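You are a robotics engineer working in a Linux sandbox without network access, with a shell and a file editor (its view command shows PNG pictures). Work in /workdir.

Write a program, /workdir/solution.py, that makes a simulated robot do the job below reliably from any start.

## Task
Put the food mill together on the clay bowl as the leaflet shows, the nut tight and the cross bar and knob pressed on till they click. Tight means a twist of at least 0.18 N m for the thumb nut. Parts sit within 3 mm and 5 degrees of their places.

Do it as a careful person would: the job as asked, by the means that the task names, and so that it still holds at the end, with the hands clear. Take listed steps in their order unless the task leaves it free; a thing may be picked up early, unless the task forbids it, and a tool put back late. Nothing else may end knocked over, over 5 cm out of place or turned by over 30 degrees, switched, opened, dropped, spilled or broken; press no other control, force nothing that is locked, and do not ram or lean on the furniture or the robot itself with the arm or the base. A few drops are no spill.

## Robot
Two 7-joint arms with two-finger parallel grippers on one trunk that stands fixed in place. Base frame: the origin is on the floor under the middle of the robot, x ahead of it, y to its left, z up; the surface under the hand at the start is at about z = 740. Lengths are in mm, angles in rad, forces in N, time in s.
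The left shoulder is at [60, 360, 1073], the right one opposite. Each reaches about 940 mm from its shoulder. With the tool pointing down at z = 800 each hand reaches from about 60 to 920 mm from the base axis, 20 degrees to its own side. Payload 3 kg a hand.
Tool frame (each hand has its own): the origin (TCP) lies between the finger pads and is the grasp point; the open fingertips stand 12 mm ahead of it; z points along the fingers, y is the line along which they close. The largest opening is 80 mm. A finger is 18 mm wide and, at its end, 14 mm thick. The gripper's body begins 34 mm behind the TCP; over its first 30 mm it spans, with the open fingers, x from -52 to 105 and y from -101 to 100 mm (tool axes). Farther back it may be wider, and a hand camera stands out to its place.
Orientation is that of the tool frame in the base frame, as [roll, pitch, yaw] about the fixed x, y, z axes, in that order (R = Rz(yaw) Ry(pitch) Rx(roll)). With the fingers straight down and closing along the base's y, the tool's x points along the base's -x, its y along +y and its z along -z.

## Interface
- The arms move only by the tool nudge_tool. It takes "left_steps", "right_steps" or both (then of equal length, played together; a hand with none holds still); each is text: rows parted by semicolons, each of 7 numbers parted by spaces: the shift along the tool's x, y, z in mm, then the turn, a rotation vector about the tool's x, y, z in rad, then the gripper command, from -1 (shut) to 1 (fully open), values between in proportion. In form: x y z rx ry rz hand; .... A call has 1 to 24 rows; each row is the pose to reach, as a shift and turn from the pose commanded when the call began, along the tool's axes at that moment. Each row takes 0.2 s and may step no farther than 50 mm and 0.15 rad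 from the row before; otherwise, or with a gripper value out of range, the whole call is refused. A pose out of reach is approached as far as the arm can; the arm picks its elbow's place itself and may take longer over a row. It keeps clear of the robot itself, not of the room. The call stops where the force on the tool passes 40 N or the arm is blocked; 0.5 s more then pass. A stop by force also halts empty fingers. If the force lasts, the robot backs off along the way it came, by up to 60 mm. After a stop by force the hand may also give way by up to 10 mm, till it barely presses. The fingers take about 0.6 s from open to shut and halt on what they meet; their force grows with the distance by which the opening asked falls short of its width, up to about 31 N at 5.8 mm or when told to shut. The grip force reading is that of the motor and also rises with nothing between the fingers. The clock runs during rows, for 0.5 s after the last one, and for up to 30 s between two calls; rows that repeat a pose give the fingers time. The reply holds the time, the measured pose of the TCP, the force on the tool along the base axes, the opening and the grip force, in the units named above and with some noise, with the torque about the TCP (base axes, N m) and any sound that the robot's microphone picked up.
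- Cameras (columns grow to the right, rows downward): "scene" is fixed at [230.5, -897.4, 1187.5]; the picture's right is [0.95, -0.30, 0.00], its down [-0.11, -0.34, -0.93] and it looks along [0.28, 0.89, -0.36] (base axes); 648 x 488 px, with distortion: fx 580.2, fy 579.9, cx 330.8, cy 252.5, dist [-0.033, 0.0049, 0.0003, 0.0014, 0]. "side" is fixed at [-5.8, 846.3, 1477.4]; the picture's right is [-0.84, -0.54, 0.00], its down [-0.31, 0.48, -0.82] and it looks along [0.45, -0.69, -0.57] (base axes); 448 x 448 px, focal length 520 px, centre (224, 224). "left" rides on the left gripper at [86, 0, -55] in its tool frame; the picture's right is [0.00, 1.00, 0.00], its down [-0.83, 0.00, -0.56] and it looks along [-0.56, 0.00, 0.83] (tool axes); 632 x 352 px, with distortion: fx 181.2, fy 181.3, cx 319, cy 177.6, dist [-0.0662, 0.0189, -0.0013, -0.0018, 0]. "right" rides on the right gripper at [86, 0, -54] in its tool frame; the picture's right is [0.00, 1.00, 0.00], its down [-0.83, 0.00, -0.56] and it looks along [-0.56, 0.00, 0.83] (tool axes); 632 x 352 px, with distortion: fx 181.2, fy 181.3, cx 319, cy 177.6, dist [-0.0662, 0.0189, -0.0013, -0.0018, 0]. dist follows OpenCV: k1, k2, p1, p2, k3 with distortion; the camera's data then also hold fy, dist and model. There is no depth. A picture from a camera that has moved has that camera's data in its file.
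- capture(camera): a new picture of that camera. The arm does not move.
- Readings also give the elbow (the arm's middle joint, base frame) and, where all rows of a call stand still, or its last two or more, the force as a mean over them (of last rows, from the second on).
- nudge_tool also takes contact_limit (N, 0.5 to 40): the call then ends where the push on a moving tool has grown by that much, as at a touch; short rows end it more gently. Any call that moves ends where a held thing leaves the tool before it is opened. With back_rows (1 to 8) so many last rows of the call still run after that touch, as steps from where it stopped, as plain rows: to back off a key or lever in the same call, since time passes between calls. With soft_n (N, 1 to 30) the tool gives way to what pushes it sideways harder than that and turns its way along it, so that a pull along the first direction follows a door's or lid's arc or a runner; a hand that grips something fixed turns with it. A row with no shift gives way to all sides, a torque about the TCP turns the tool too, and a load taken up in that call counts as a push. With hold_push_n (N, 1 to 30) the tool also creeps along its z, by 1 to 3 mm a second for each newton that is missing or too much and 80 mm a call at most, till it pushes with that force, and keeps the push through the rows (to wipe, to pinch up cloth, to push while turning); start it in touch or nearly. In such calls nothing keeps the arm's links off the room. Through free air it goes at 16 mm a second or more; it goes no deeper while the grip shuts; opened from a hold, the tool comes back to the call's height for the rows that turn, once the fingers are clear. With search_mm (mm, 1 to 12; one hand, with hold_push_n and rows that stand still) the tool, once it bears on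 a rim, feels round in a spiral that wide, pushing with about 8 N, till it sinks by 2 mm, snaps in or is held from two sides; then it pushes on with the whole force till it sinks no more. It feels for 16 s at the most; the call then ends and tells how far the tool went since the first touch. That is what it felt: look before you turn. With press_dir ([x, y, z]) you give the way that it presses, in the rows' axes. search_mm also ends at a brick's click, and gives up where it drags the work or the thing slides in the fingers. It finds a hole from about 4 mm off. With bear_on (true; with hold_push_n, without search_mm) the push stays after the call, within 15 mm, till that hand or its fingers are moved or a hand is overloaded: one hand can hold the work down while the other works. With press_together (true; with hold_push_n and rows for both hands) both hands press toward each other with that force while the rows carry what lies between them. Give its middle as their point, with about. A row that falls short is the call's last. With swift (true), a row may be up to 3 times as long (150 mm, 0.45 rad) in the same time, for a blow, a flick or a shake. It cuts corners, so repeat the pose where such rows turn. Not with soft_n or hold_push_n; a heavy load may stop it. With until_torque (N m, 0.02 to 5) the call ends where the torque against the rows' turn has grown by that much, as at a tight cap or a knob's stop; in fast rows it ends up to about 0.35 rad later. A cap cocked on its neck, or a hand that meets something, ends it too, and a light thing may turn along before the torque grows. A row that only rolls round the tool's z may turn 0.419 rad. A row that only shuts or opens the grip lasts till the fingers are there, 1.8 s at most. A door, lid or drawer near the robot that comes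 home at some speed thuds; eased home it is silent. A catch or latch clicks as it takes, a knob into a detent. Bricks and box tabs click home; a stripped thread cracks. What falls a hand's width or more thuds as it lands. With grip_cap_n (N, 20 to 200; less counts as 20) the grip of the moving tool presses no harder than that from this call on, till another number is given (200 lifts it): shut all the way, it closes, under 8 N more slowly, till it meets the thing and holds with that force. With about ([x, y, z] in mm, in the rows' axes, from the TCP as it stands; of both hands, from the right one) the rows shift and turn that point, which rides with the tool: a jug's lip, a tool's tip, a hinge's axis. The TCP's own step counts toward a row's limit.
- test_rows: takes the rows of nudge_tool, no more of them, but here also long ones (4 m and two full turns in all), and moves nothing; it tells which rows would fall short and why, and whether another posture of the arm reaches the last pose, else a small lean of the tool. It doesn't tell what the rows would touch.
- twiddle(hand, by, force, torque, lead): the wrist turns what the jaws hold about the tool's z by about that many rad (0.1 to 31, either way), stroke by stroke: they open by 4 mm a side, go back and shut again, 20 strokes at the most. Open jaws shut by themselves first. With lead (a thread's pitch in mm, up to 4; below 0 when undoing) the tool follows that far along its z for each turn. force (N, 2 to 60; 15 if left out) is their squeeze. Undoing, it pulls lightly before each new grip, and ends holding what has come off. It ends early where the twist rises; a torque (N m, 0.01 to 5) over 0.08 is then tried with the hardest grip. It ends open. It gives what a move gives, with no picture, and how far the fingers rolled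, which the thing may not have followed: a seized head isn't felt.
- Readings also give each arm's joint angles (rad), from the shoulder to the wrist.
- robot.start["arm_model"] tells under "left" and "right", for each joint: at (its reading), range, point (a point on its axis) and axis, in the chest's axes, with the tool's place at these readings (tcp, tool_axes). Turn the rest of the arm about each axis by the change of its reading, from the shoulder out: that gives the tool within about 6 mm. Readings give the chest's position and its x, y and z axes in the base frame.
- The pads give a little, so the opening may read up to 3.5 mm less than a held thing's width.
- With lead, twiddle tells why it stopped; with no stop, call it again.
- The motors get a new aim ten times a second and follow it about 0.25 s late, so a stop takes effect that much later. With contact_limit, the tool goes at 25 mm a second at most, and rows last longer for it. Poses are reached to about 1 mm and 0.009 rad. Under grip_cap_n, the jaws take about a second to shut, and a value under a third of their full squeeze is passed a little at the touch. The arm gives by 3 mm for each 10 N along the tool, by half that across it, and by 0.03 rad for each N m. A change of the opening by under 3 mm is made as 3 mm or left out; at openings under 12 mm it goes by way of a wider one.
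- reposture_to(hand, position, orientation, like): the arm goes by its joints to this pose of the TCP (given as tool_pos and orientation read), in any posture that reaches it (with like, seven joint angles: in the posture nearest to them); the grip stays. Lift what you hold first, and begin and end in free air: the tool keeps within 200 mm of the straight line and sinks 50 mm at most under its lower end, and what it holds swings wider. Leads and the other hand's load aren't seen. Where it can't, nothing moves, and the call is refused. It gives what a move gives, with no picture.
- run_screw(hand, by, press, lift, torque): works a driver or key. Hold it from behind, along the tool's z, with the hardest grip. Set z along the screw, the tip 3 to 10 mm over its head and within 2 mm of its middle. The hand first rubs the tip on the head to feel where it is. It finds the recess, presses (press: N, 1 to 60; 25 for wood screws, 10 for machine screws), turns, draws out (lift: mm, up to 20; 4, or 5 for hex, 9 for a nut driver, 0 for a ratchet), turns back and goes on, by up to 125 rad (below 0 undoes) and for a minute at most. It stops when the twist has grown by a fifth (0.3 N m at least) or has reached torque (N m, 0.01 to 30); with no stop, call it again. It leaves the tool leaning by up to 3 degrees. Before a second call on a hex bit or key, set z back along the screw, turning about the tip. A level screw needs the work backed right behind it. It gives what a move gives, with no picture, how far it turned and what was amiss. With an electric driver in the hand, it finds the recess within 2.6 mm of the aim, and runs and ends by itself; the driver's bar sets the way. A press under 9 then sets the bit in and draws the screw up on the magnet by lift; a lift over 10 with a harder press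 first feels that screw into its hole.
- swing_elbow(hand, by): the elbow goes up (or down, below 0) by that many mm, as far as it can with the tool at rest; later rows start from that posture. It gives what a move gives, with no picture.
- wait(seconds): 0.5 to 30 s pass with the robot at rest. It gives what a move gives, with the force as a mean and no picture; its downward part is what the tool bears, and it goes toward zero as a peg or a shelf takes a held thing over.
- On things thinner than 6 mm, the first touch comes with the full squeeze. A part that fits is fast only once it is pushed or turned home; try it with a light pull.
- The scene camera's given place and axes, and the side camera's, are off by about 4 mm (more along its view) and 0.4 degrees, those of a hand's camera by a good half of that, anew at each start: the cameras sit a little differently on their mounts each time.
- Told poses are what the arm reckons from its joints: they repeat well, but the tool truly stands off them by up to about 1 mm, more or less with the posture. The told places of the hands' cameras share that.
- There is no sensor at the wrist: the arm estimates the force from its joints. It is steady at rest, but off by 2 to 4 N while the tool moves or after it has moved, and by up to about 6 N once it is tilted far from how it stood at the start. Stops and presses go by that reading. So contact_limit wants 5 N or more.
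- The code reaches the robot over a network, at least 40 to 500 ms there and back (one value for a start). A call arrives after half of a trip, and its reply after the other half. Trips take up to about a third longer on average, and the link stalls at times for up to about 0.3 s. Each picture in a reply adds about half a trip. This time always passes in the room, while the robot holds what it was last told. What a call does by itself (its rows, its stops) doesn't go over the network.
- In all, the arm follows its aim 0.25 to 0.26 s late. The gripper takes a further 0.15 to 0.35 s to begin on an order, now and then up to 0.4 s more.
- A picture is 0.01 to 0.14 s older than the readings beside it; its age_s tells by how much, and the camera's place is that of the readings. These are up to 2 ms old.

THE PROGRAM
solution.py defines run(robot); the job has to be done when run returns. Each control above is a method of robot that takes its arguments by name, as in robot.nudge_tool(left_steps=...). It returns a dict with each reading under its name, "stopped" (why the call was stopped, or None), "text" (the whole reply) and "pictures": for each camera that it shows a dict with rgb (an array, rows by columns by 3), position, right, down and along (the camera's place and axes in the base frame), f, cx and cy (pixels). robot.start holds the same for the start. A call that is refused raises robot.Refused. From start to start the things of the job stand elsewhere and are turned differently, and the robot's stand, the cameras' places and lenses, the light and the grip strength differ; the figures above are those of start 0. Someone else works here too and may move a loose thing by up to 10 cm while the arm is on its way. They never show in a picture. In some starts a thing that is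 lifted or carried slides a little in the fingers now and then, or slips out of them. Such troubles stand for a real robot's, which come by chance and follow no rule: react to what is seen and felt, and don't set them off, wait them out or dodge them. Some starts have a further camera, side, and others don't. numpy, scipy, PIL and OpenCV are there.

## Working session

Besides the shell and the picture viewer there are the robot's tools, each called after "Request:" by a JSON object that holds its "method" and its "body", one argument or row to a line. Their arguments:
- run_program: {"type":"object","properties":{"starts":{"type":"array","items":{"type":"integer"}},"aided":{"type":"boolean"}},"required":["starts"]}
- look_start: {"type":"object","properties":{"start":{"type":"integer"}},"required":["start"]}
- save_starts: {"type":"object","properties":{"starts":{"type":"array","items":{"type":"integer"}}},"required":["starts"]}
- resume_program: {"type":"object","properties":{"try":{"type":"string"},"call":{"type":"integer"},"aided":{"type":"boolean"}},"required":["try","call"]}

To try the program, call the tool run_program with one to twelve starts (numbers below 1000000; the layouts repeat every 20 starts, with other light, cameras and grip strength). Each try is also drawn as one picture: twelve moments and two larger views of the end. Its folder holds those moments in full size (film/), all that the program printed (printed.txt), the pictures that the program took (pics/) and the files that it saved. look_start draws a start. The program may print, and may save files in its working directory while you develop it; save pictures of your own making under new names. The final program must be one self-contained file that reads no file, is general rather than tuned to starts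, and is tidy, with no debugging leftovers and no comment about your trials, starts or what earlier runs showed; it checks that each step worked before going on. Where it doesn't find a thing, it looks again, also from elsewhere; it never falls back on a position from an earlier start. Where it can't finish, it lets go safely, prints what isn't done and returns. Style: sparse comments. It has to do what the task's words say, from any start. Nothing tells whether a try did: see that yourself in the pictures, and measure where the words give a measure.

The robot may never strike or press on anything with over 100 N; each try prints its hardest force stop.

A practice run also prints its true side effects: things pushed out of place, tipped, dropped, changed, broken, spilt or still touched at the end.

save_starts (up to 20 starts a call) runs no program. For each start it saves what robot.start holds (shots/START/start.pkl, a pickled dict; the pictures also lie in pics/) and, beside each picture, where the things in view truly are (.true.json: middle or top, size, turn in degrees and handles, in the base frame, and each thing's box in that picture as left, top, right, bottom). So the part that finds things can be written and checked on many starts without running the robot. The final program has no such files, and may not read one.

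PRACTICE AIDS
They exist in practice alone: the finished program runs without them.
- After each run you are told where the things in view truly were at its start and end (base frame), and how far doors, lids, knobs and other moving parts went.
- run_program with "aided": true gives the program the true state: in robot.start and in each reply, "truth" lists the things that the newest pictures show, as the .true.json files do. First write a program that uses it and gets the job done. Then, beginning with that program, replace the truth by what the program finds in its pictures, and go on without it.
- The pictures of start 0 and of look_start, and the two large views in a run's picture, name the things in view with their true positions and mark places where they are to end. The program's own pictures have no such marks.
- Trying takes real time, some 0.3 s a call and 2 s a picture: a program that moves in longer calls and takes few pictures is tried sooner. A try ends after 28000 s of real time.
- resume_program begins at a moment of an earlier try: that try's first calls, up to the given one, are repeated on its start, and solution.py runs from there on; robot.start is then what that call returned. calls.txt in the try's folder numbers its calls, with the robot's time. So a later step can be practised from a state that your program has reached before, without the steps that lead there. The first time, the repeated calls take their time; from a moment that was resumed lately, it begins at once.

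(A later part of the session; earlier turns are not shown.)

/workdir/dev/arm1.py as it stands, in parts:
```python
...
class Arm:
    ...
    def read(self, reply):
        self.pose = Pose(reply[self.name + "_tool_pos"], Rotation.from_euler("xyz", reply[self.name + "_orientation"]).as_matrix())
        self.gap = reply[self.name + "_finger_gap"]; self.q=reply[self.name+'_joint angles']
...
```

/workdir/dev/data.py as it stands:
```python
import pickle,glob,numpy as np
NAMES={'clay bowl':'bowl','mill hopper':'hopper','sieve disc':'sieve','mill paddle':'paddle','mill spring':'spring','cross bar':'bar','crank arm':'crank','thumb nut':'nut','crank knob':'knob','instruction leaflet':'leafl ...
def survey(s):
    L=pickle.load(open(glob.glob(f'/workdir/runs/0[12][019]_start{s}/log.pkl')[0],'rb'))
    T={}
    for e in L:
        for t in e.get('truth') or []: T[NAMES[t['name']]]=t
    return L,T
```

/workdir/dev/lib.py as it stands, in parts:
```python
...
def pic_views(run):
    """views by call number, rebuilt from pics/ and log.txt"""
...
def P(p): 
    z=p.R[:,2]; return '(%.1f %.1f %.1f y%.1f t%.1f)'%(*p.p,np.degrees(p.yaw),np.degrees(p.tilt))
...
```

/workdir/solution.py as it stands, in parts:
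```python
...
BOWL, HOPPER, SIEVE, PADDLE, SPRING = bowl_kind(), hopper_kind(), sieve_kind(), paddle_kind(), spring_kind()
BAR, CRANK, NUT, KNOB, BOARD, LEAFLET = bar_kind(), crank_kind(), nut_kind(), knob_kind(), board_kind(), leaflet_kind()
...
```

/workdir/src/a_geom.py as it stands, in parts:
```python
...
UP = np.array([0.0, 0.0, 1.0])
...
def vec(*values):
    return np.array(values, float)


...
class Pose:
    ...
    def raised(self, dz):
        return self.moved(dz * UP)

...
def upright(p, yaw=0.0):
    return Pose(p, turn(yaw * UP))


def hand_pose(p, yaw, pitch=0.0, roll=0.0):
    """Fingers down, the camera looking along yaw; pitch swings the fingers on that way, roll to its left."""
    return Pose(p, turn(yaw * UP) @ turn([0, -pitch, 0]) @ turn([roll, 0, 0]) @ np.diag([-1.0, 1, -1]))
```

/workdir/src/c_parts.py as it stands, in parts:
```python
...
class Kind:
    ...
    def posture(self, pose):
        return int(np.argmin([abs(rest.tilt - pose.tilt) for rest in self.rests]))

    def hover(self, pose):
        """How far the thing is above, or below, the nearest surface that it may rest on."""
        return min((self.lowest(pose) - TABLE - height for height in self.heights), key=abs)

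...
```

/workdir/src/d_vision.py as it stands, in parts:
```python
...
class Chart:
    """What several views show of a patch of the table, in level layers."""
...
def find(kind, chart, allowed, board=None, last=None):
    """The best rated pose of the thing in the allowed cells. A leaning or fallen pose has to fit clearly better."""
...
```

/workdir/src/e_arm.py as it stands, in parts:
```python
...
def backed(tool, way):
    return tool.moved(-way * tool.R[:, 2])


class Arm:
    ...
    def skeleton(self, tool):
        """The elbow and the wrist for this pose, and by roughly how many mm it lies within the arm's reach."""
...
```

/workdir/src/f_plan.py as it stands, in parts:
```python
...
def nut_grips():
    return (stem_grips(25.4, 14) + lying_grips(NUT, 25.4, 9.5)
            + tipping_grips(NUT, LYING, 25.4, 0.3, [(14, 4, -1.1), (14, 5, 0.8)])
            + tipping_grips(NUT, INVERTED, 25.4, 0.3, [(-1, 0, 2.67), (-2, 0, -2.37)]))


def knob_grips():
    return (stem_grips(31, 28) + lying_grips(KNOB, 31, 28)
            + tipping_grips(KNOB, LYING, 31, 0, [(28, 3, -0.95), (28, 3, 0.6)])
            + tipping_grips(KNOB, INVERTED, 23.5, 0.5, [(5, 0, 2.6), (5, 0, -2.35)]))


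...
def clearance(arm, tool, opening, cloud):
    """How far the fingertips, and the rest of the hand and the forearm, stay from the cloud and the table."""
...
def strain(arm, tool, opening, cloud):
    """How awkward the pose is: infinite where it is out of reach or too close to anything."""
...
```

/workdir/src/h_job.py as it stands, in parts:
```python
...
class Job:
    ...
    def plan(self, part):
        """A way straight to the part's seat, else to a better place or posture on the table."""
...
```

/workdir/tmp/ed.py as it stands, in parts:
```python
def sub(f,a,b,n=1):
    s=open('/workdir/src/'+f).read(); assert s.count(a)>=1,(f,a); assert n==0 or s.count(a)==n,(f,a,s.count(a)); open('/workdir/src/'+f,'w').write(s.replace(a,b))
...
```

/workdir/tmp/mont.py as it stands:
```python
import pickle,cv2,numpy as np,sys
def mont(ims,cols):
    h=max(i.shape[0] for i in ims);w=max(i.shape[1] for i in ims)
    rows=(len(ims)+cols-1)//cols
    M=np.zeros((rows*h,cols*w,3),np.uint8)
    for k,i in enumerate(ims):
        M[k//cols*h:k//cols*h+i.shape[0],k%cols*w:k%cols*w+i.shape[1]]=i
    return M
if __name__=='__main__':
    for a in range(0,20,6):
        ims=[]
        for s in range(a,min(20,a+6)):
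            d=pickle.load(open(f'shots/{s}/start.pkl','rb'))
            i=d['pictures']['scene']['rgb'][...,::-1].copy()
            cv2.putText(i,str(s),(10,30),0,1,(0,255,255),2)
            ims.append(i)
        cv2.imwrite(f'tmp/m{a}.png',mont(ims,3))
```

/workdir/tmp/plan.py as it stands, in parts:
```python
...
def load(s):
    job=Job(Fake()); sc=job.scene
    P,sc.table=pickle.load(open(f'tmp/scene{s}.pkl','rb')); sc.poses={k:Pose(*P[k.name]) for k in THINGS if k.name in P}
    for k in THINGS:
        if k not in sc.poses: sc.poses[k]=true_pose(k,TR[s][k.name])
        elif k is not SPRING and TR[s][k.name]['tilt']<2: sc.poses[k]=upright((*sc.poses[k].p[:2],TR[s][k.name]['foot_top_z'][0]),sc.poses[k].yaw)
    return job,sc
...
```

```bash
cd /workdir && cat tmp/ed.py tmp/plan.py tmp/det.py && python3 - <<'E'
exec(open('tmp/ed.py').read())
sub('f_plan.py','[(-1, 0, 2.67), (-2, 0, -2.37)]','[(-1, 0, -2.67), (-2, 0, 2.37)]')
sub('f_plan.py','[(5, 0, 2.6), (5, 0, -2.35)]','[(5, 0, -2.6), (5, 0, 2.35)]')
E
timeout 500 python3 tmp/fall.py 1 12 NUT KNOB
```

```text
def sub(f,a,b,n=1):
    s=open('/workdir/src/'+f).read(); assert s.count(a)>=1,(f,a); assert n==0 or s.count(a)==n,(f,a,s.count(a)); open('/workdir/src/'+f,'w').write(s.replace(a,b))
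def cut(f,a,b,new):
    s=open('/workdir/src/'+f).read(); i=s.index(a); j=s.index(b,i) if b else len(s); open('/workdir/src/'+f,'w').write(s[:i]+new+s[j:])
exec(open('dev/lib.py').read())
TR=pickle.load(open('tmp/truth.pkl','rb'))
def note(*a): pass
class Fake:
    class Refused(Exception): pass
    def __init__(s): s.start={'chest position':np.array([0,0,1073.]),**{n+'_tool_pos':[400,0,1100] for n in ('left','right')},**{n+'_orientation':[3.14,0,3.14] for n in ('left','right')}}
def true_pose(k,t):
    R=turn(np.radians(t['yaw'])*UP)
    p=vec(*t['centre'])-R@k.middle; p[2]=t['foot_top_z'][0]; return Pose(p,R)
Arm.reaches=lambda s,*a:True
Job.make_way=lambda s,a:None
def load(s):
    job=Job(Fake()); sc=job.scene
    P,sc.table=pickle.load(open(f'tmp/scene{s}.pkl','rb')); sc.poses={k:Pose(*P[k.name]) for k in THINGS if k.name in P}
    for k in THINGS:
        if k not in sc.poses: sc.poses[k]=true_pose(k,TR[s][k.name])
        elif k is not SPRING and TR[s][k.name]['tilt']<2: sc.poses[k]=upright((*sc.poses[k].p[:2],TR[s][k.name]['foot_top_z'][0]),sc.poses[k].yaw)
    return job,sc
def show(k,o,t0):
    c,arm,tool,grip,goal=o; grip=grip.pose
    return f" {k.name[:3]}{arm.name[0].upper()}"+(f" p{np.arcsin(-grip.R[2,0]):.1f}" if abs(grip.R[2,0])>.01 else '')+('>tab' if goal is not None and on_table(goal) else '')+f"({c:.0f}"+(f",{time.process_time()-t0:.0f}s)" if time.process_time()-t0>2 else ')')
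if __name__=='__main__':
  for s in map(int,sys.argv[1:]):
    job,sc=load(s); t0=time.process_time(); out=f'{s}'
    try:
        for _ in range(3):
            sc.hopper_yaw=job.choose_hopper_yaw(); out+=f' yaw {np.degrees(sc.hopper_yaw):.0f} {time.process_time()-t0:.0f}s:'
            part=job.barred_part()
            if part is None: break
            t0=time.process_time(); o=job.plan(part); out+=' BARRED'+show(part.kind,o,t0); sc.poses[part.kind]=o.goal
        for k,part in PARTS.items():
            for _ in range(3):
                t0=time.process_time(); o=job.plan(part); sc.poses[k]=o.goal; out+=show(k,o,t0)
                if o.goal.p[2]>770: break
            sc.mill=[*(sc.mill or [BOWL]),k]
        o=job.takings(MILL_BY_BAR,sc.poses[BAR]); out+=' mill'+(show(BAR,o[0],time.process_time()) if o else ' NONE')
    except Trouble as e: out+=f' FAIL {e}'
    print(out,flush=True)
exec(open('dev/lib.py').read())
def note(tag,k,r,p): R[k]=(r,p)
for s in map(int,sys.argv[1:]):
    L,T=survey(s); t0=time.process_time(); V=cviews(L); R={}
    sc=Scene(); sc.survey(V); out=''
    pickle.dump(({k.name:(p.p,p.R) for k,p in sc.poses.items()},sc.table),open(f'tmp/scene{s-20}.pkl','wb'))
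    for k in THINGS:
        r,q=R[k]
        e=q(k.middle)-T[k.name]['centre']; dy=np.degrees(wrap(q.yaw-np.radians(T[k.name]['yaw']),2*np.pi/k.turns))
        if r<0.7 or q.tilt>.05 or norm(e[:2])>4 or (k.turns<24 and abs(dy)>3) or k is SPRING: out+=f" {k.name[:3]} {r:.2f} {norm(e[:2]):.0f},{e[2]:.0f}"+(f",{dy:.0f}" if k.turns<24 else '')+(f" t{np.degrees(q.tilt):.0f}/{T[k.name]['tilt']}" if q.tilt>.05 else '')+'|'
    print(s,'%.0fs'%(time.process_time()-t0),out,flush=True)
9 (568.4 -192.1 755.0 y0.0 t180.0)  room 39 mill 349 nutR p0.8>tab(9,4s)2>1 nutL p-1.1>tab(6,7s)1>0 nutR(2)0>0
5 (609.9 -342.3 751.5 y-75.4 t80.8)  room 78 mill 434 knoR p-0.9>tab(6,8s)1>0 knoR(2)0>0
2 (532.9 -308.2 752.8 y-89.1 t90.0)  room 42 mill 340 nutR p-1.1>tab(8,8s)1>0 nutR(2)0>0
1 (573.2 -113.7 751.5 y-79.6 t80.8)  room 88 mill 301 knoL p0.6>tab(6,8s)1>0 knoR(2)0>0
12 (541.6 -333.6 755.0 y0.0 t180.0)  room 56 mill 464 nutR p0.8>tab(9,3s)2>1 nutL p0.8>tab(7,7s)1>0 nutR(2)0>0
17 (532.2 -73.3 751.5 y-88.2 t80.8)  room 11 mill 243 knoR p-1.4>tab(6,7s)1>1 knoR p-0.9>tab(6,9s)1>0 knoR(2)0>0
2 (538.5 -197.1 752.8 y69.1 t90.0)  room 65 mill 229 nutR p-1.6>tab(6,3s)1>1 nutR p-1.1>tab(6,8s)1>0 nutR(2)0>0
1 (537.2 -95.1 778.0 y0.0 t180.0)  room 73 mill 279 knoR p0.8>tab(6,6s)2>1 knoL p-0.9>tab(6,8s)1>0 knoL(2)0>0
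12 (562.2 -133.2 755.0 y0.0 t180.0)  room 38 mill 264 nutR p-0.5>tab(10,5s)2>1 nutR p-1.1>tab(6,7s)1>0 nutR(2)0>0
19 (529.5 -300.2 778.0 y0.0 t180.0)  room 20 mill 454 knoR p0.8>tab(7,4s)2>1 knoR p-0.9>tab(6,7s)1>0 knoR(2)0>0
7 (766.0 -71.2 752.8 y-67.5 t90.0)  room 22 mill 131 FAIL there is no way to take the nut 0s take0
6 (619.8 -334.6 778.0 y0.0 t180.0)  room 19 mill 353 knoR p0.8>tab(6,3s)2>1 knoL p-0.9>tab(6,7s)1>0 knoL(2)0>0
```

```bash
cd /workdir && (timeout 550 python3 tmp/det.py 20 21 22 23 24 25 26 27 28 29 > tmp/d1.txt 2>&1 & timeout 550 python3 tmp/det.py 30 31 32 33 34 35 36 37 38 39 > tmp/d2.txt 2>&1; wait; cat tmp/d1.txt tmp/d2.txt); cat dev/lib.py
```

```text
20 29s  spr 1.02 1,0|
21 29s  spr 0.92 1,1|
22 29s  spr 0.81 1,1|
23 29s  spr 0.78 0,1|
24 29s  spr 0.60 1,-0 t90/90|
25 30s  spr 0.80 0,1|
26 29s  sie 0.70 0,3 t12/0| pad 0.62 1,-2,3| spr 0.94 1,0|
27 29s  cra 0.89 1,0,0 t7/7| spr 0.94 2,1|
28 29s  spr 0.86 0,0|
29 29s  cra 0.91 2,-0,0 t9/8| spr 0.89 1,0|
30 29s  spr 0.75 2,1|
31 29s  spr 0.93 2,1|
32 28s  spr 0.86 2,0|
33 28s  pad 0.66 2,1,0| cra 0.82 6,-6,-0| spr 0.81 2,1|
34 29s  cra 0.94 2,-1,-0 t11/9| spr 0.94 2,0|
35 30s  nut 0.38 411,-0| cra 0.96 0,-1,-1 t11/12| spr 0.77 1,1|
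36 29s  spr 0.96 3,1|
37 29s  spr 0.81 2,0|
38 29s  spr 0.72 3,0|
39 29s  spr 0.86 1,1|
import sys,pickle,glob,time
sys.path[:0]=['/workdir/dev','/workdir/tmp']
from data import *
from mont import mont
for f in sorted(glob.glob('/workdir/src/*.py')): exec(compile(open(f).read(),f,'exec'))
np.set_printoptions(precision=2,suppress=True,linewidth=200)
def tint_of(pics):
    t=np.vstack([chroma(p['rgb'])[:222:3,::3].reshape(-1,2) for p in pics]); return np.median(t[t[:,0]<np.percentile(t[:,0],15)+.05],0)
def views_of(L,mounts=None):
    out=[]
    for cam in ('left','right'):
        E=[e for e in L if e['cam']==cam and 'p' in e]
        if not E: continue
        tint=tint_of([e['pic'] for e in E])
        bias=np.median([(camera_pose(e['pic'])@MOUNT.inv).p-e['p'] for e in E],0)
        for e in E:
            v=View(e['pic'],(camera_pose(e['pic'])@MOUNT.inv).moved(-bias),mounts[cam] if mounts else MOUNT,e['gap'],tint); v.cam=cam; v.tag=e['tag']; out.append(v)
    return out
def overlay(v,items,c,half,n=380,gain=1.25):
    u,w=v.project(np.array(c,float)); h=half*181/max(v.pose.inv(c)[2],20); s=n/2/h
    im=cv2.warpAffine(np.ascontiguousarray(v.rgb[...,::-1]),np.array([[-1/s,0,u+h],[0,-1/s,w+h]]),(n,n),flags=cv2.INTER_CUBIC|cv2.WARP_INVERSE_MAP)
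    im=np.clip(im*gain,0,255).astype(np.uint8)
    for sh,pose in items:
        P,T,ok=sh.edges(pose.inv(v.pose.p)); P=pose(P[ok])
        if len(P): P=P[v.sees(P)]
        for a,b in v.project(P): cv2.circle(im,(int(round((u+h-a)*s)),int(round((w+h-b)*s))),1,(0,0,255),-1)
    return im
def label(im,t): cv2.putText(im,t,(4,16),0,.5,(0,255,255),1); return im

def cviews(L):
    V=views_of(L); M={c:calibrate([v for v in V if v.cam==c and v.gap>79]) for c in {v.cam for v in V}}
    return views_of(L,M)
def gsolve(f,D,items,reaches,free=(0,1,5),log=True):
    """items: list of [pose, views]"""
    n=len(D); m=len(free)
    for reach in reaches:
        N=n+m*len(items); H=np.eye(N)*.02; G=np.zeros(N); sh=f(**D); alts=[f(**{**D,k:D[k]+1e-4}) for k in D]; rr=[]
        for i,(pose,V) in enumerate(items):
            idx=np.r_[0:n,n+m*i:n+m*i+m]
            for v in V:
                eye=pose.inv(v.pose.p); P,T,ok=sh.edges(eye); ok&=v.sees(pose(P))
                if ok.sum()<5: continue
                W=pose(P[ok]); uv=v.project(W); t=unit(v.project(pose(P[ok]+.1*T[ok]))-uv); nn=np.c_[t[:,1],-t[:,0]]
                off,w=v.find_edges(uv,nn,reach); w=w/(1+(off/(reach/4))**2); J=[]
                for a in alts:
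                    P2=a.edges(eye)[0]; J.append(((v.project(pose(P2[ok]))-uv)*nn).sum(1)/1e-4 if len(P2)==len(P) else 0*off)
                for k in free:
                    e=np.zeros(6); e[k]=1e-5; J.append(((v.project(pose.moved(e[:3],e[3:])(P[ok]))-uv)*nn).sum(1)/1e-5)
                J=np.array(J).T; H[np.ix_(idx,idx)]+=J.T@(J*w[:,None]); G[idx]+=J.T@(w*off); rr+=list(off[w>.1])
        x=np.linalg.solve(H,G)
        for i,k in enumerate(D): D[k]+=x[i]
        for i,it in enumerate(items): e=np.zeros(6); e[list(free)]=x[n+m*i:n+m*i+m]; it[0]=it[0].moved(e[:3],e[3:])
    if log: print({k:round(float(v),2) for k,v in D.items()},'res %.2f'%np.median(np.abs(rr)))
def tpose(t,z=740): return upright((*t['centre'][:2],z),np.radians(t['yaw']))
def run_views(run):
    L=pickle.load(open(f'/workdir/runs/{run}/log.pkl','rb')); cal=L[-1]['arms']; out=[]
    for e in L:
        if e['tag']!='pic': continue
        m,b,t=cal[e['cam']]
        class Lazy(dict):
            def __missing__(s,k,e=e,m=m,b=b,t=t):
                s['v']=View(e['pic'],(camera_pose(e['pic'])@MOUNT.inv).moved(-b),Pose(m,MOUNT.R),e['gap'],t); return s['v']
        d=Lazy(e); d['T']={NAMES[t['name']]:t for t in e.get('truth') or []}; out.append(d)
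    return out
def pic_views(run):
    """views by call number, rebuilt from pics/ and log.txt"""
    import json,re,functools
    from PIL import Image
    d=f'/workdir/runs/{run}'
    calls=[int(l.split()[0]) for l in open(d+'/calls.txt') if l.strip().endswith('capture')]
    files=[f for f in sorted(glob.glob(d+'/pics/*.png')) if not f.split('/')[-1].startswith('000')]
    rows=[(int(m[1]),m[2],vec(*map(float,m[3].split())),float(m[4])) for m in re.finditer(r'\. +[\d.]+ #(\d+) (\w) n\d+ \(([-\d. ]+) y.*? gap ([\d.]+)',open(d+'/log.txt').read())]
    E={}
    for n,f in zip(calls,files):
        cam=f.split('_')[-1][:-4]; r=[r for r in rows if r[0]<n and r[1]==cam[0]][-1]
        E[n]=dict(cam=cam,f=f,p=r[2],gap=r[3],pic=json.load(open(f[:-3]+'json')))
    def full(e): return {**e['pic'],'rgb':np.array(Image.open(e['f']).convert('RGB'))}
    cal={}
    for cam in ('left','right'):
        S=[e for e in E.values() if e['cam']==cam][:5]
        bias=np.median([(camera_pose(e['pic'])@MOUNT.inv).p-e['p'] for e in S],0); tint=tint_of([full(e) for e in S])
        mk=lambda e,m,bias=bias,tint=tint: View(full(e),(camera_pose(e['pic'])@MOUNT.inv).moved(-bias),m,e['gap'],tint)
        cal[cam]=(mk,calibrate([mk(e,MOUNT) for e in S]))
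    return functools.cache(lambda n: cal[E[n]['cam']][0](E[n],cal[E[n]['cam']][1])),list(E)
def note(*a): pass
def P(p): 
    z=p.R[:,2]; return '(%.1f %.1f %.1f y%.1f t%.1f)'%(*p.p,np.degrees(p.yaw),np.degrees(p.tilt))
def save(ims,n=3,f='tmp/a.png'):
    ims=list(ims); ims+=[0*ims[0]]*(-len(ims)%n); cv2.imwrite(f,np.vstack([np.hstack(ims[i:i+n]) for i in range(0,len(ims),n)]))
```

```bash
cd /workdir && grep -v '^      \.' runs/031_start33/log.txt | grep -E "search|grasp|inspect" | cut -c1-190 | sed -n 10,60p; ls runs/031_start33 runs/031_start26
```

```text
  49.6 #21 search crank 0.81 (382.7 -81.0 751.5 y-67.2 t0.1,0.0)  TRUE(381.8 -76.0 755 y-67 t0)
  49.6 #21 search spring 0.81 (722.1 -125.5 740.0 y0.0 t0.0,0.0)  TRUE(724.0 -124.0 740 y51 t0)
 106.2 #31 search hopper 1.03 (702.7 473.8 740.6 y56.8 t0.1,-0.0)  TRUE(702.4 473.1 740 y57 t0)
 111.4 #34 grasp hopper (738.1 404.0 797.6 y-153.2 t10.3,-20.2)  TRUE(702.4 473.1 740 y57 t0)
 138.8 #45 search bowl 1.01 (674.9 138.0 741.0 y0.0 t-0.5,-0.1)  TRUE(673.0 138.0 740 y-90 t0)
 158.2 #55 inspect hopper 0.57 1.16 (674.4 138.0 792.0 y-105.0 t0.0,0.0) (671.9 135.3 792.7 y-106.5 t-0.1,0.2)  TRUE(670.6 135.6 791 y-107 t0)
 174.4 #63 search sieve 1.16 (442.1 266.0 741.2 y-0.0 t-0.2,0.2)  TRUE(441.0 266.0 740 y76 t0)
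 176.7 #64 grasp sieve (442.1 266.0 758.7 y-60.0 t-0.2,0.2)  TRUE(441.0 266.0 740 y76 t0)
 212.5 #83 inspect sieve 0.64 0.47 (672.1 135.3 795.7 y-106.7 t0.0,0.0) (672.2 134.7 796.4 y-106.7 t-0.5,-0.0)  TRUE(671.0 135.0 794 y-31 t0)
 223.0 #90 search paddle 0.85 (622.7 -67.0 741.1 y93.6 t0.1,0.3)  TRUE(622.0 -67.0 740 y-87 t0)
 228.3 #93 grasp paddle (622.8 -66.6 805.1 y-131.4 t0.1,0.3)  TRUE(622.0 -67.0 740 y-87 t0)
 274.1 #116 inspect paddle 0.47 0.48 (672.1 134.3 798.6 y-106.6 t0.0,0.0) (672.4 134.6 798.0 y-106.9 t-0.2,0.5)  TRUE(671.0 135.0 797 y73 t0)
 294.1 #125 search spring 0.92 (722.4 -123.2 740.0 y-0.0 t0.0,0.0)  TRUE(724.0 -124.0 740 y51 t0)
 299.2 #128 grasp spring (725.2 -121.8 762.4 y15.0 t-11.0,-2.9)  TRUE(724.0 -124.0 740 y51 t0)
 336.9 #149 inspect spring 0.38 0.74 (670.7 135.2 826.5 y28.6 t0.0,0.0) (670.8 134.2 826.5 y28.5 t-0.7,0.6)  TRUE(670.0 133.0 825 y79 t0)
 360.4 #159 search bar 1.06 (474.1 -90.8 755.7 y92.0 t-0.2,0.3)  TRUE(474.0 -90.0 755 y-88 t0)
 365.6 #162 grasp bar (474.1 -90.7 768.7 y-88.0 t-0.2,0.3)  TRUE(474.0 -90.0 755 y-88 t0)
 409.5 #184 inspect bar 0.57 1.37 (672.9 132.7 862.3 y72.6 t0.0,0.0) (672.9 133.9 861.9 y73.1 t-0.9,0.6)  TRUE(672.0 134.0 861 y-107 t0)
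 420.9 #191 search crank 1.02 (382.6 -76.0 756.0 y-67.5 t0.1,-0.0)  TRUE(381.8 -76.0 755 y-67 t0)
 426.7 #194 grasp crank (396.4 -109.3 769.5 y-67.5 t0.1,-0.0)  TRUE(381.8 -76.0 755 y-67 t0)
 462.8 #214 inspect crank 0.62 0.83 (672.0 133.4 872.4 y-106.9 t0.0,0.0) (671.9 133.5 873.7 y-106.3 t-0.6,-1.5)  TRUE(671.3 132.4 869 y-106 t1)
 474.4 #221 search nut 0.99 (300.8 -197.1 740.7 y-0.0 t-0.3,0.4)  TRUE(300.0 -196.0 740 y-129 t0)
 478.1 #223 grasp nut (300.8 -197.0 754.7 y-60.0 t-0.3,0.4)  TRUE(300.0 -196.0 740 y-129 t0)
 513.6 #243 inspect nut 0.61 1.37 (672.2 133.3 886.3 y-63.5 t0.0,0.0) (672.4 134.0 886.2 y-63.5 t-0.3,0.4)  TRUE(671.0 134.0 885 y169 t0)
 943.6 #508 inspect nut 0.64 1.50 (671.9 131.8 880.7 y-63.4 t0.0,0.0) (672.7 130.9 880.9 y-63.4 t-1.5,0.3)  TRUE(672.0 131.0 879 y20 t0)
 962.1 #516 search knob 1.24 (603.4 -190.8 741.4 y-0.0 t-0.2,0.2)  TRUE(603.0 -191.0 740 y-28 t0)
 967.4 #519 grasp knob (603.3 -190.7 769.4 y75.0 t-0.2,0.2)  TRUE(603.0 -191.0 740 y-28 t0)
1032.8 #546 search knob 1.09 (581.5 -106.4 740.5 y-0.0 t-0.2,0.1)  TRUE(581.0 -106.0 740 y-25 t0)
1037.9 #549 grasp knob (581.4 -106.3 768.5 y-0.0 t-0.2,0.1)  TRUE(581.0 -106.0 740 y-25 t0)
1079.7 #571 inspect knob 0.61 1.34 (652.2 66.7 880.5 y-93.5 t0.0,0.0) (652.6 66.8 881.0 y-93.5 t-0.5,0.4)  TRUE(652.0 67.0 879 y-118 t0)
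1095.7 #582 grasp bar (689.7 185.2 876.3 y-108.0 t-0.0,-0.0)  TRUE(672.0 132.0 861 y-108 t0)
1122.7 #598 grasp bar (692.0 185.6 873.7 y-108.7 t-0.0,-0.0)  TRUE(675.0 136.0 861 y-108 t0)
1146.7 #613 grasp bar (695.7 192.3 876.0 y-109.6 t-0.0,-0.0)  TRUE(676.0 140.0 861 y-108 t0)
runs/031_start26:
calls.txt
film
film.png
log.pkl
log.txt
pics
printed.txt
solution.py

runs/031_start33:
calls.txt
film
film.png
log.pkl
log.txt
pics
printed.txt
solution.py
```

```bash
cd /workdir && grep -v '^      \.' runs/031_start26/log.txt | cut -c1-200 | sed -n 10,140p
```

```text
  39.5 #21 search crank 0.92 (655.0 -124.2 738.6 y-23.2 t0.1,-0.1)  TRUE(656.0 -122.8 740 y-23 t0)
  39.5 #21 search spring 0.87 (682.1 -314.0 740.0 y0.0 t0.0,0.0)  TRUE(683.0 -313.0 740 y-28 t0)
  39.5 #21 yaws [[20.40 300] [20.60 285] [29.70 75] [30.40 60]] 
  39.5 #22 options hopper 24 [[3.00 left] [3.00 left]] 
  90.7 #31 search hopper 1.10 (641.9 305.8 740.6 y-151.1 t-0.1,-0.2)  TRUE(641.6 304.8 740 y-151 t0)
  94.9 #34 grasp hopper (679.5 237.0 797.3 y-151.1 t10.8,-20.0)  TRUE(641.6 304.8 740 y-151 t0)
 102.0 #38 TROUBLE the hopper slipped out of the fingers 
 102.0 #38 SLIP hopper (637.3 287.7 839.8 y-144.5 t-0.0,-0.3)  TRUE(641.6 304.8 740 y-151 t0)
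 117.4 #46 search hopper 1.05 (652.5 275.0 740.3 y-155.0 t0.1,-0.2)  TRUE(654.0 274.5 740 y-155 t0)
 117.4 #46 options hopper 25 [[3.00 left] [3.10 left]] 
 131.0 #54 search hopper 1.08 (654.1 275.2 740.4 y-155.4 t-0.1,-0.3)  TRUE(654.0 274.5 740 y-155 t0)
 134.5 #57 grasp hopper (703.8 214.6 797.2 y-140.4 t14.3,-17.7)  TRUE(654.0 274.5 740 y-155 t0)
 150.7 #67 hold hopper (-0.5 -49.4 83.0 y15.0 t0.2,22.6) [0.49 (-0.3 -48.0 83.2 y15.2 t0.6,23.2)] [0.58 (-0.6 -47.4 83.4 y15.0 t0.4,23.6)] 
 150.7 #67 search bowl 0.97 (638.0 17.2 740.0 y-0.0 t0.3,-0.0)  TRUE(638.0 16.0 740 y-89 t0)
 150.7 #67 seat hopper (638.3 17.1 791.0 y-60.0 t0.0,0.0) (692.4 72.8 847.4 y-45.1 t16.5,16.9)  TRUE(545.8 -75.8 841 y-60 t1)
 160.9 #72 down hopper [0.00 0.00 0.00] 0.80  TRUE(545.8 -75.8 841 y-60 t1)
 167.3 #78 inspect hopper 0.69 1.15 (638.3 17.1 791.0 y-60.0 t0.0,0.0) (637.4 17.7 791.5 y-59.7 t0.2,-0.3)  TRUE(637.8 16.3 791 y-60 t0)
 167.3 #78 options sieve 52 [[4.50 left] [4.60 right]] 
 174.3 #85 search sieve 1.12 (465.3 51.4 740.3 y0.0 t0.4,-0.2)  TRUE(466.0 51.0 740 y180 t0)
 177.6 #88 grasp sieve (465.4 51.3 757.8 y-30.0 t0.4,-0.2)  TRUE(466.0 51.0 740 y180 t0)
 191.5 #97 hold sieve (-0.0 0.0 17.2 y-30.0 t0.0,-0.0) [0.67 (-0.6 0.0 16.8 y-30.0 t-0.3,-0.2)] [0.67 (-0.5 0.1 16.8 y-30.0 t-0.3,-0.2)] 
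 191.5 #97 mill hopper 0.72 (638.3 17.5 791.3 y-59.2 t0.2,-0.1)  TRUE(637.8 16.3 791 y-60 t0)
 191.5 #97 seat sieve (638.3 17.5 794.3 y-59.2 t0.0,0.0) (638.2 18.0 811.2 y-89.2 t-0.2,-0.3)  TRUE(637.0 17.0 889 y120 t0)
 198.8 #102 down sieve [0.00 0.00 0.00] 17.42  TRUE(637.0 17.0 889 y120 t0)
 204.5 #108 mill hopper 0.46 (638.3 17.6 791.6 y-59.3 t0.1,-0.2)  TRUE(637.8 16.3 791 y-60 t0)
 204.5 #108 inspect sieve 0.77 0.72 (638.3 17.6 794.6 y-59.3 t0.0,0.0) (637.5 17.9 794.6 y-59.3 t0.1,-0.3)  TRUE(638.0 17.0 794 y121 t0)
 204.5 #108 options paddle 0 [] 
 204.5 #108 TROUBLE there is no way to take the paddle 
 213.0 #111 options paddle 0 [] 
 213.0 #111 TROUBLE there is no way to take the paddle 
 251.9 #131 mill hopper 0.47 (636.8 16.5 790.7 y-59.4 t-0.3,-0.1)  TRUE(637.8 16.3 791 y-60 t0)
 251.9 #131 search board 0.95 (501.0 -238.8 737.9 y-85.3 t0.2,-0.0)  TRUE(503.0 -238.0 740 y-85 t0)
 251.9 #131 search leaflet 0.91 (947.7 -333.5 738.4 y-87.2 t0.0,-0.1)  TRUE(948.0 -333.0 740 y-87 t0)
 251.9 #131 search bar 0.92 (538.7 -215.0 753.8 y95.1 t0.8,-0.2)  TRUE(541.0 -214.0 755 y-85 t0)
 251.9 #131 search paddle 0.62 (866.2 26.3 737.7 y151.9 t0.1,0.0)  TRUE(868.0 27.0 740 y151 t0)
 251.9 #131 search knob 1.10 (675.2 -435.4 737.5 y0.0 t0.1,0.0)  TRUE(677.0 -433.0 740 y36 t0)
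 251.9 #131 search nut 0.79 (794.9 -390.7 739.7 y0.0 t-0.1,-0.1)  TRUE(797.0 -389.0 740 y-118 t0)
 251.9 #131 search crank 0.83 (655.0 -124.6 739.4 y-23.1 t-0.0,-0.1)  TRUE(656.0 -122.8 740 y-23 t0)
 251.9 #131 search spring 0.81 (682.0 -314.0 740.0 y0.0 t0.0,0.0)  TRUE(683.0 -313.0 740 y-28 t0)
 251.9 #131 options paddle 1 [[12.60 left]] 
 251.9 #131 relays paddle [[14.90 left] [15.00 left]] 
 302.2 #141 search paddle 0.97 (868.3 26.2 739.9 y151.4 t-0.3,0.2)  TRUE(868.0 27.0 740 y151 t0)
 305.9 #144 grasp paddle (867.9 26.4 805.2 y136.4 t-25.3,24.1)  TRUE(868.0 27.0 740 y151 t0)
 324.6 #154 hold paddle (0.4 0.0 65.2 y-15.0 t0.2,-0.0) [0.62 (-0.2 0.2 65.3 y-14.8 t-0.1,0.1)] [0.59 (0.1 0.2 65.2 y-15.0 t0.1,0.2)] 
 324.6 #154 mill hopper 0.70 (637.8 18.0 791.8 y-59.4 t-0.2,-0.1)  TRUE(637.8 16.3 791 y-60 t0)
 324.6 #154 seat paddle (637.1 18.3 797.8 y-59.4 t0.0,0.0) (637.0 18.4 863.1 y-74.3 t9.6,-33.6)  TRUE(636.0 17.0 889 y-60 t1)
 333.7 #159 down paddle [0.00 0.00 0.00] -0.29  TRUE(636.0 17.0 889 y-60 t1)
 341.7 #167 mill hopper 0.58 (637.8 17.7 791.6 y-59.5 t-0.2,-0.1)  TRUE(637.8 16.3 791 y-60 t0)
 341.7 #167 inspect paddle 0.68 0.67 (637.1 18.1 797.6 y-59.5 t0.0,0.0) (637.9 19.2 797.4 y-60.0 t0.3,0.3)  TRUE(638.0 18.0 797 y-60 t0)
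 341.7 #167 options spring 120 [[2.90 right] [2.90 right]] 
 356.2 #175 search spring 1.01 (682.0 -313.4 740.0 y-0.0 t0.0,0.0)  TRUE(683.0 -313.0 740 y-28 t0)
 359.6 #178 grasp spring (684.1 -312.8 762.0 y0.0 t0.0,-0.0)  TRUE(683.0 -313.0 740 y-28 t0)
 373.7 #187 mill hopper 0.62 (637.5 16.5 791.5 y-60.1 t0.3,0.1)  TRUE(637.8 16.3 791 y-60 t0)
 373.7 #187 refine paddle 0.57 (637.5 18.1 797.3 y-59.3 t0.1,-0.0)  TRUE(638.0 18.0 797 y-60 t0)
 373.7 #187 seat spring (637.5 18.1 825.3 y-30.1 t0.0,0.0) (637.7 18.0 847.1 y-30.1 t-0.0,-0.0)  TRUE(637.0 20.0 911 y-60 t0)
 384.6 #193 down spring [0.00 0.00 0.00] 20.31  TRUE(637.0 20.0 911 y-60 t0)
 390.1 #199 mill hopper 0.61 (637.6 16.7 791.6 y-60.0 t0.2,-0.0)  TRUE(637.8 16.3 791 y-60 t0)
 390.1 #199 inspect spring 0.57 0.92 (637.6 18.2 825.4 y-30.0 t0.0,0.0) (637.8 18.2 826.5 y-30.2 t2.2,-0.3)  TRUE(638.0 18.0 825 y-59 t0)
 390.1 #199 options bar 47 [[3.40 right] [3.70 right]] 
 403.7 #207 search bar 1.18 (540.1 -214.7 755.1 y94.6 t-0.2,-0.1)  TRUE(541.0 -214.0 755 y-85 t0)
 406.2 #209 grasp bar (540.1 -214.7 768.1 y94.6 t-0.2,-0.1)  TRUE(541.0 -214.0 755 y-85 t0)
 420.0 #218 hold bar (-0.2 0.0 12.8 y0.0 t0.0,-0.0) [0.79 (-0.4 0.1 13.3 y0.2 t0.2,0.2)] [0.80 (-0.4 0.2 13.4 y0.2 t0.2,1.3)] 
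 420.0 #218 mill hopper 0.66 (638.3 16.5 791.7 y-59.9 t-0.1,-0.0)  TRUE(637.8 16.3 791 y-60 t0)
 420.0 #218 refine paddle 0.65 (637.8 18.3 797.3 y-60.1 t0.0,-0.0)  TRUE(638.0 19.0 797 y-60 t0)
 420.0 #218 seat bar (638.1 17.4 861.7 y120.1 t0.0,0.0) (638.3 17.1 875.0 y120.3 t-0.1,-0.2)  TRUE(638.0 18.0 909 y-60 t0)
 428.0 #222 down bar [0.00 0.00 0.00] 9.01  TRUE(638.0 18.0 909 y-60 t0)
 430.6 #224 down bar [1.20 0.00 0.00] 8.91  TRUE(638.0 18.0 909 y-60 t0)
 433.3 #226 down bar [0.60 1.04 0.00] 8.91  TRUE(638.0 18.0 909 y-60 t0)
 435.8 #228 down bar [-0.60 1.04 0.00] 8.31  TRUE(638.0 18.0 909 y-60 t0)
 438.6 #230 down bar [-1.20 0.00 0.00] 8.81  TRUE(638.0 18.0 909 y-60 t0)
 441.3 #232 down bar [-0.60 -1.04 0.00] 8.81  TRUE(638.0 18.0 909 y-60 t0)
 444.0 #234 down bar [0.60 -1.04 0.00] 8.91  TRUE(638.0 18.0 909 y-60 t0)
 446.7 #236 down bar [0.00 0.00 0.00] 8.81  TRUE(638.0 18.0 909 y-60 t0)
 449.3 #238 down bar [2.30 0.00 0.00] 9.41  TRUE(638.0 18.0 909 y-60 t0)
 451.8 #240 down bar [1.63 1.63 0.00] 9.41  TRUE(638.0 18.0 909 y-60 t0)
 454.5 #242 down bar [0.00 2.30 0.00] 9.11  TRUE(638.0 18.0 909 y-60 t0)
 457.3 #244 down bar [-1.63 1.63 0.00] 8.71  TRUE(638.0 18.0 909 y-60 t0)
 460.0 #246 down bar [-2.30 0.00 0.00] 8.91  TRUE(638.0 18.0 909 y-60 t0)
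 462.7 #248 down bar [-1.63 -1.63 0.00] 8.91  TRUE(638.0 18.0 909 y-60 t0)
 465.2 #250 down bar [-0.00 -2.30 0.00] 10.01  TRUE(638.0 18.0 909 y-60 t0)
 468.0 #252 down bar [1.63 -1.63 0.00] 9.81  TRUE(638.0 18.0 909 y-60 t0)
 474.9 #259 hold bar (-0.5 0.1 13.3 y0.2 t-0.1,0.2) [0.79 (-0.5 0.1 13.3 y0.3 t0.0,0.4)] [0.81 (-0.5 0.2 13.3 y0.3 t0.1,1.5)] 
 474.9 #259 mill hopper 0.66 (638.1 17.1 791.7 y-59.8 t-0.1,0.0)  TRUE(637.4 17.9 791 y-59 t0)
 474.9 #259 refine paddle 0.70 (638.4 17.8 797.2 y-60.0 t-0.0,-0.0)  TRUE(638.0 18.0 797 y-60 t0)
 474.9 #259 seat bar (638.2 17.5 861.7 y120.2 t0.0,0.0) (638.5 17.1 875.0 y120.5 t-0.2,-0.4)  TRUE(638.0 18.0 910 y-60 t0)
 483.0 #263 down bar [0.00 0.00 0.00] 0.37  TRUE(638.0 18.0 910 y-60 t0)
 485.3 #264 press 14  (639.2 17.7 875.5 y120.4 t-0.1,-0.3) 
 487.7 #265 press 18  (639.3 17.8 875.4 y120.4 t-0.1,-0.3) 
 490.3 #266 press 22 heard: snap (639.2 17.6 874.0 y120.4 t-0.2,-0.4) 
 496.0 #272 mill hopper 0.53 (639.1 18.1 791.4 y-60.3 t-0.1,-0.1)  TRUE(638.8 18.3 791 y-60 t0)
 496.0 #272 inspect bar 0.65 1.45 (639.3 18.5 861.4 y119.7 t0.0,0.0) (639.1 17.8 860.8 y120.2 t-3.3,-1.8)  TRUE(639.0 18.0 861 y-60 t0)
 496.0 #272 options crank 15 [[6.70 right] [6.80 right]] 
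 505.2 #279 search crank 1.09 (656.4 -123.0 740.3 y-22.9 t0.1,-0.0)  TRUE(656.0 -122.8 740 y-23 t0)
 509.2 #282 grasp crank (689.6 -137.0 756.5 y157.1 t23.0,-9.7)  TRUE(656.0 -122.8 740 y-23 t0)
 522.2 #291 hold crank (-36.4 0.0 15.4 y180.0 t-0.1,-0.0) [0.47 (-36.4 0.2 15.5 y-179.9 t-0.5,-0.1)] [0.53 (-36.4 0.8 18.5 y179.6 t2.0,-0.0)] 
 522.2 #291 mill hopper 0.59 (638.9 17.9 791.6 y-59.8 t-0.0,0.0)  TRUE(638.8 18.3 791 y-60 t0)
 522.2 #291 refine paddle 0.68 (639.2 18.2 797.0 y-59.8 t0.0,-0.0)  TRUE(639.0 19.0 797 y-60 t0)
 522.2 #291 seat crank (639.2 18.2 871.0 y-59.8 t0.0,0.0) (658.3 -13.6 888.3 y119.7 t13.3,-23.2)  TRUE(639.1 18.2 908 y-60 t0)
 528.3 #294 down crank [0.00 0.00 0.00] -1.66  TRUE(639.1 18.2 908 y-60 t0)
 534.0 #300 mill hopper 0.61 (639.1 18.3 791.3 y-60.0 t0.0,-0.1)  TRUE(638.8 18.3 791 y-60 t0)
 534.0 #300 inspect crank 0.67 0.84 (639.4 18.6 870.6 y-60.0 t0.0,0.0) (639.2 19.0 871.2 y-60.3 t0.8,-1.1)  TRUE(639.1 19.2 869 y-60 t1)
 534.0 #300 options nut 34 [[2.40 right] [2.50 right]] 
 547.7 #308 search nut 1.12 (795.9 -389.3 739.7 y-0.0 t-0.4,-0.1)  TRUE(797.0 -389.0 740 y-118 t0)
 551.1 #311 grasp nut (795.8 -389.4 753.7 y0.0 t-0.4,-0.1)  TRUE(797.0 -389.0 740 y-118 t0)
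 558.0 #315 TROUBLE the nut slipped out of the fingers 
 558.0 #315 SLIP nut (789.0 -341.2 787.8 y-3.4 t-0.2,-0.1)  TRUE(797.0 -389.0 740 y-118 t0)
 565.5 #322 search nut 0.67 (801.7 -382.0 753.4 y-35.9 t-31.7,-46.7)  TRUE(808.0 -373.0 735 y-26 t90)
 565.5 #322 options nut 1 [] 
 565.5 #322 relays nut [] 
 565.5 #322 relays nut [[16.90 right] [16.90 right]] 
 585.5 #330 search nut 0.75 (804.2 -381.5 755.1 y-30.9 t-24.4,-50.6)  TRUE(808.0 -373.0 735 y-26 t90)
 587.1 #331 grasp nut (808.6 -373.6 762.2 y157.7 t-24.9,22.2)  TRUE(808.0 -373.0 735 y-26 t90)
 603.5 #337 hold nut (0.0 7.5 9.6 y-0.2 t-0.0,57.3) [0.50 (-0.3 7.5 9.5 y-0.5 t0.3,57.3)] [0.59 (-1.9 7.5 13.1 y-11.6 t-0.1,57.3)] 
 610.3 #341 options nut 90 [] 
 610.3 #341 relays nut [[5.30 left] [5.30 left]] 
 629.7 #350 search nut 0.79 (480.7 214.6 738.1 y-0.0 t-10.2,-6.5)  TRUE(476.0 210.0 735 y-30 t90)
 629.7 #350 options nut 4 [[3.50 left] [3.50 left]] 
 650.0 #359 search nut 0.76 (473.1 203.4 752.7 y-28.7 t-27.6,-50.2)  TRUE(476.0 210.0 735 y-30 t90)
 650.0 #359 options nut 90 [] 
 650.0 #359 relays nut [[5.30 left] [5.40 left]] 
 660.6 #366 search nut 0.78 (471.9 202.6 754.5 y-26.6 t-27.3,-49.7)  TRUE(476.0 210.0 735 y-30 t90)
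 664.1 #369 grasp nut (474.4 207.1 757.3 y-118.7 t-14.1,-25.5)  TRUE(476.0 210.0 735 y-30 t90)
 673.9 #374 hold nut (2.4 -0.0 10.5 y90.0 t32.5,-0.0) [0.25 (2.3 -0.0 10.0 y90.0 t32.9,-0.0)] [0.70 (2.4 1.0 16.1 y86.1 t22.5,11.5)] 
 681.1 #378 options nut 221 [[2.10 left] [2.10 left]] 
 688.5 #385 search nut 0.91 (481.4 215.3 737.0 y-0.0 t0.0,-0.0)  TRUE(480.0 215.0 740 y10 t180)
 688.5 #385 options nut 11 [[3.60 left] [3.60 left]] 
 703.0 #393 search nut 0.89 (479.3 216.4 736.5 y-0.0 t-0.0,-0.1)  TRUE(480.0 215.0 740 y10 t180)
 703.0 #393 options nut 0 [] 
 703.0 #393 TROUBLE there is no way to take the nut 
 749.4 #416 mill hopper 0.47 (637.3 18.2 790.5 y-59.5 t-0.1,-0.1)  TRUE(638.8 18.3 791 y-60 t0)
 749.4 #416 search board 1.08 (501.1 -238.8 738.1 y-85.3 t0.2,0.0)  TRUE(503.0 -238.0 740 y-85 t0)
```

```bash
cd /workdir && cat > tmp/nut.py <<'E'
exec(open('dev/lib.py').read())
V,ns=pic_views('031_start26')
print([n for n in ns if 300<n<400])
for grp,c in (((304,306,308),(797,-389)),((318,320,322),(808,-373)),((326,328,330),(808,-373)),((346,348,350),(476,210)),((355,357,359),(476,210)),((362,364,366),(476,210)),((381,383,385),(480,215)),((389,391,393),(480,215))):
    if not all(n in ns for n in grp): print('skip',grp); continue
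    views=[V(n) for n in grp]; c=vec(*c); t0=time.process_time()
    ch=Chart(views,c-160,c+160)
    r,p=find(NUT,ch,np.ones(ch.size,bool))
    print(grp,'%.2f'%r,P(p),NUT.posture(p),p(NUT.middle),p.R[:,2],'%.1f'%NUT.hover(p),'%.0fs'%(time.process_time()-t0))
E
python3 tmp/nut.py
```

```text
[304, 306, 308, 318, 320, 322, 326, 328, 330, 337, 346, 348, 350, 355, 357, 359, 362, 364, 366, 374, 381, 383, 385, 389, 391, 393, 398]
(304, 306, 308) 1.23 (795.8 -389.4 739.6 y0.0 t0.1) 0 [ 795.86 -389.35  747.12] [-0. -0.  1.] -0.4 1s
(318, 320, 322) 0.80 (804.0 -380.7 751.3 y153.5 t89.9) 1 [ 807.27 -373.98  751.34] [0.45 0.9  0.  ] -1.4 1s
(326, 328, 330) 0.89 (804.6 -379.7 752.1 y153.8 t90.1) 1 [ 807.85 -372.94  752.05] [ 0.44  0.9  -0.  ] -0.7 1s
(346, 348, 350) 0.81 (472.4 203.5 752.3 y152.2 t83.5) 1 [476.12 209.98 753.1 ] [0.49 0.86 0.11] -0.0 1s
(355, 357, 359) 0.96 (473.0 203.3 752.2 y151.4 t90.0) 1 [476.55 209.94 752.19] [ 0.48  0.88 -0.  ] -0.6 1s
(362, 364, 366) 0.76 (472.4 203.9 752.5 y150.0 t90.1) 1 [476.14 210.39 752.46] [ 0.5   0.87 -0.  ] -0.3 1s
(381, 383, 385) 1.06 (481.1 215.3 755.4 y68.2 t179.9) 2 [481.1  215.31 747.88] [-0.  0. -1.] 0.4 1s
(389, 391, 393) 0.99 (479.5 216.2 755.2 y-172.2 t179.9) 2 [479.55 216.2  747.67] [ 0.  0. -1.] 0.1 1s
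```

```bash
cd /workdir && cat > tmp/l6.py <<'E'
__name__='x'
exec(open('tmp/plan.py').read())
job,sc=load(6); print(P(sc.poses[PADDLE]),P(sc.poses[BOWL]),P(sc.poses[LEAFLET]))
start=upright((868,27,740),np.radians(151)); sc.poses[PADDLE]=start
for withmill in (0,1):
    if withmill: sc.poses[HOPPER]=upright((638,16,791),np.radians(-60))
    cloud=sc.cloud(start.p); res=[]
    for arm in job.arms:
        for yaw in np.radians(np.arange(0,360,7.5)):
            for pitch in np.arange(-1.1,1.11,.05):
                for z in (64,):
                    tool=hand_pose(start.p+z*UP,yaw,pitch); c=strain(arm,tool,25,cloud)
                    if c<99: res.append((c,arm.name,np.degrees(yaw),pitch,min(arm.skeleton(p)[2] for p in (tool,tool.raised(70))),*np.min([clearance(arm,p,25,cloud) for p in (tool,backed(tool,45))],0)))
    print(withmill,len(res))
    for r in sorted(res)[:14]: print('  %.1f %s yaw %.0f pitch %.2f ease %.0f tips %.0f body %.0f'%r)
E
python3 tmp/l6.py
```

```text
(867.1 26.8 740.0 y153.6 t0.0) (638.4 18.3 740.0 y-0.3 t0.0) (947.3 -334.5 740.0 y-87.2 t0.0)
0 80
  3.0 left yaw 150 pitch -0.75 ease 19 tips 7 body 11
  3.0 left yaw 172 pitch -0.75 ease 16 tips 7 body 12
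  3.0 left yaw 142 pitch -0.75 ease 16 tips 7 body 11
  3.0 left yaw 158 pitch -0.70 ease 18 tips 7 body 11
  3.0 left yaw 165 pitch -0.70 ease 17 tips 7 body 11
  3.1 left yaw 150 pitch -0.70 ease 17 tips 7 body 11
  3.1 left yaw 330 pitch 0.70 ease 17 tips 7 body 11
  3.1 left yaw 330 pitch 0.75 ease 19 tips 7 body 10
  3.1 left yaw 180 pitch -0.80 ease 13 tips 7 body 13
  3.2 left yaw 172 pitch -0.70 ease 14 tips 7 body 11
  3.2 left yaw 322 pitch 0.70 ease 14 tips 7 body 11
  3.2 left yaw 142 pitch -0.70 ease 14 tips 7 body 11
  3.2 left yaw 165 pitch -0.75 ease 19 tips 7 body 10
  3.2 left yaw 158 pitch -0.65 ease 15 tips 7 body 10
1 23
  3.8 left yaw 142 pitch -0.60 ease 8 tips 7 body 9
  4.0 left yaw 158 pitch -0.55 ease 7 tips 7 body 9
  4.1 left yaw 150 pitch -0.55 ease 6 tips 7 body 9
  4.1 left yaw 165 pitch -0.55 ease 6 tips 7 body 8
  4.1 left yaw 308 pitch 0.70 ease 4 tips 7 body 11
  4.4 left yaw 172 pitch -0.55 ease 4 tips 7 body 9
  4.4 left yaw 142 pitch -0.55 ease 4 tips 7 body 9
  4.4 left yaw 308 pitch 0.75 ease 5 tips 7 body 8
  4.7 left yaw 308 pitch 0.65 ease 2 tips 7 body 10
  4.8 left yaw 135 pitch -0.60 ease 2 tips 7 body 9
  4.9 left yaw 338 pitch 0.50 ease 2 tips 7 body 8
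  4.9 left yaw 158 pitch -0.50 ease 2 tips 7 body 8
  4.9 left yaw 135 pitch -0.65 ease 3 tips 7 body 7
  5.1 left yaw 165 pitch -0.50 ease 1 tips 7 body 8
```

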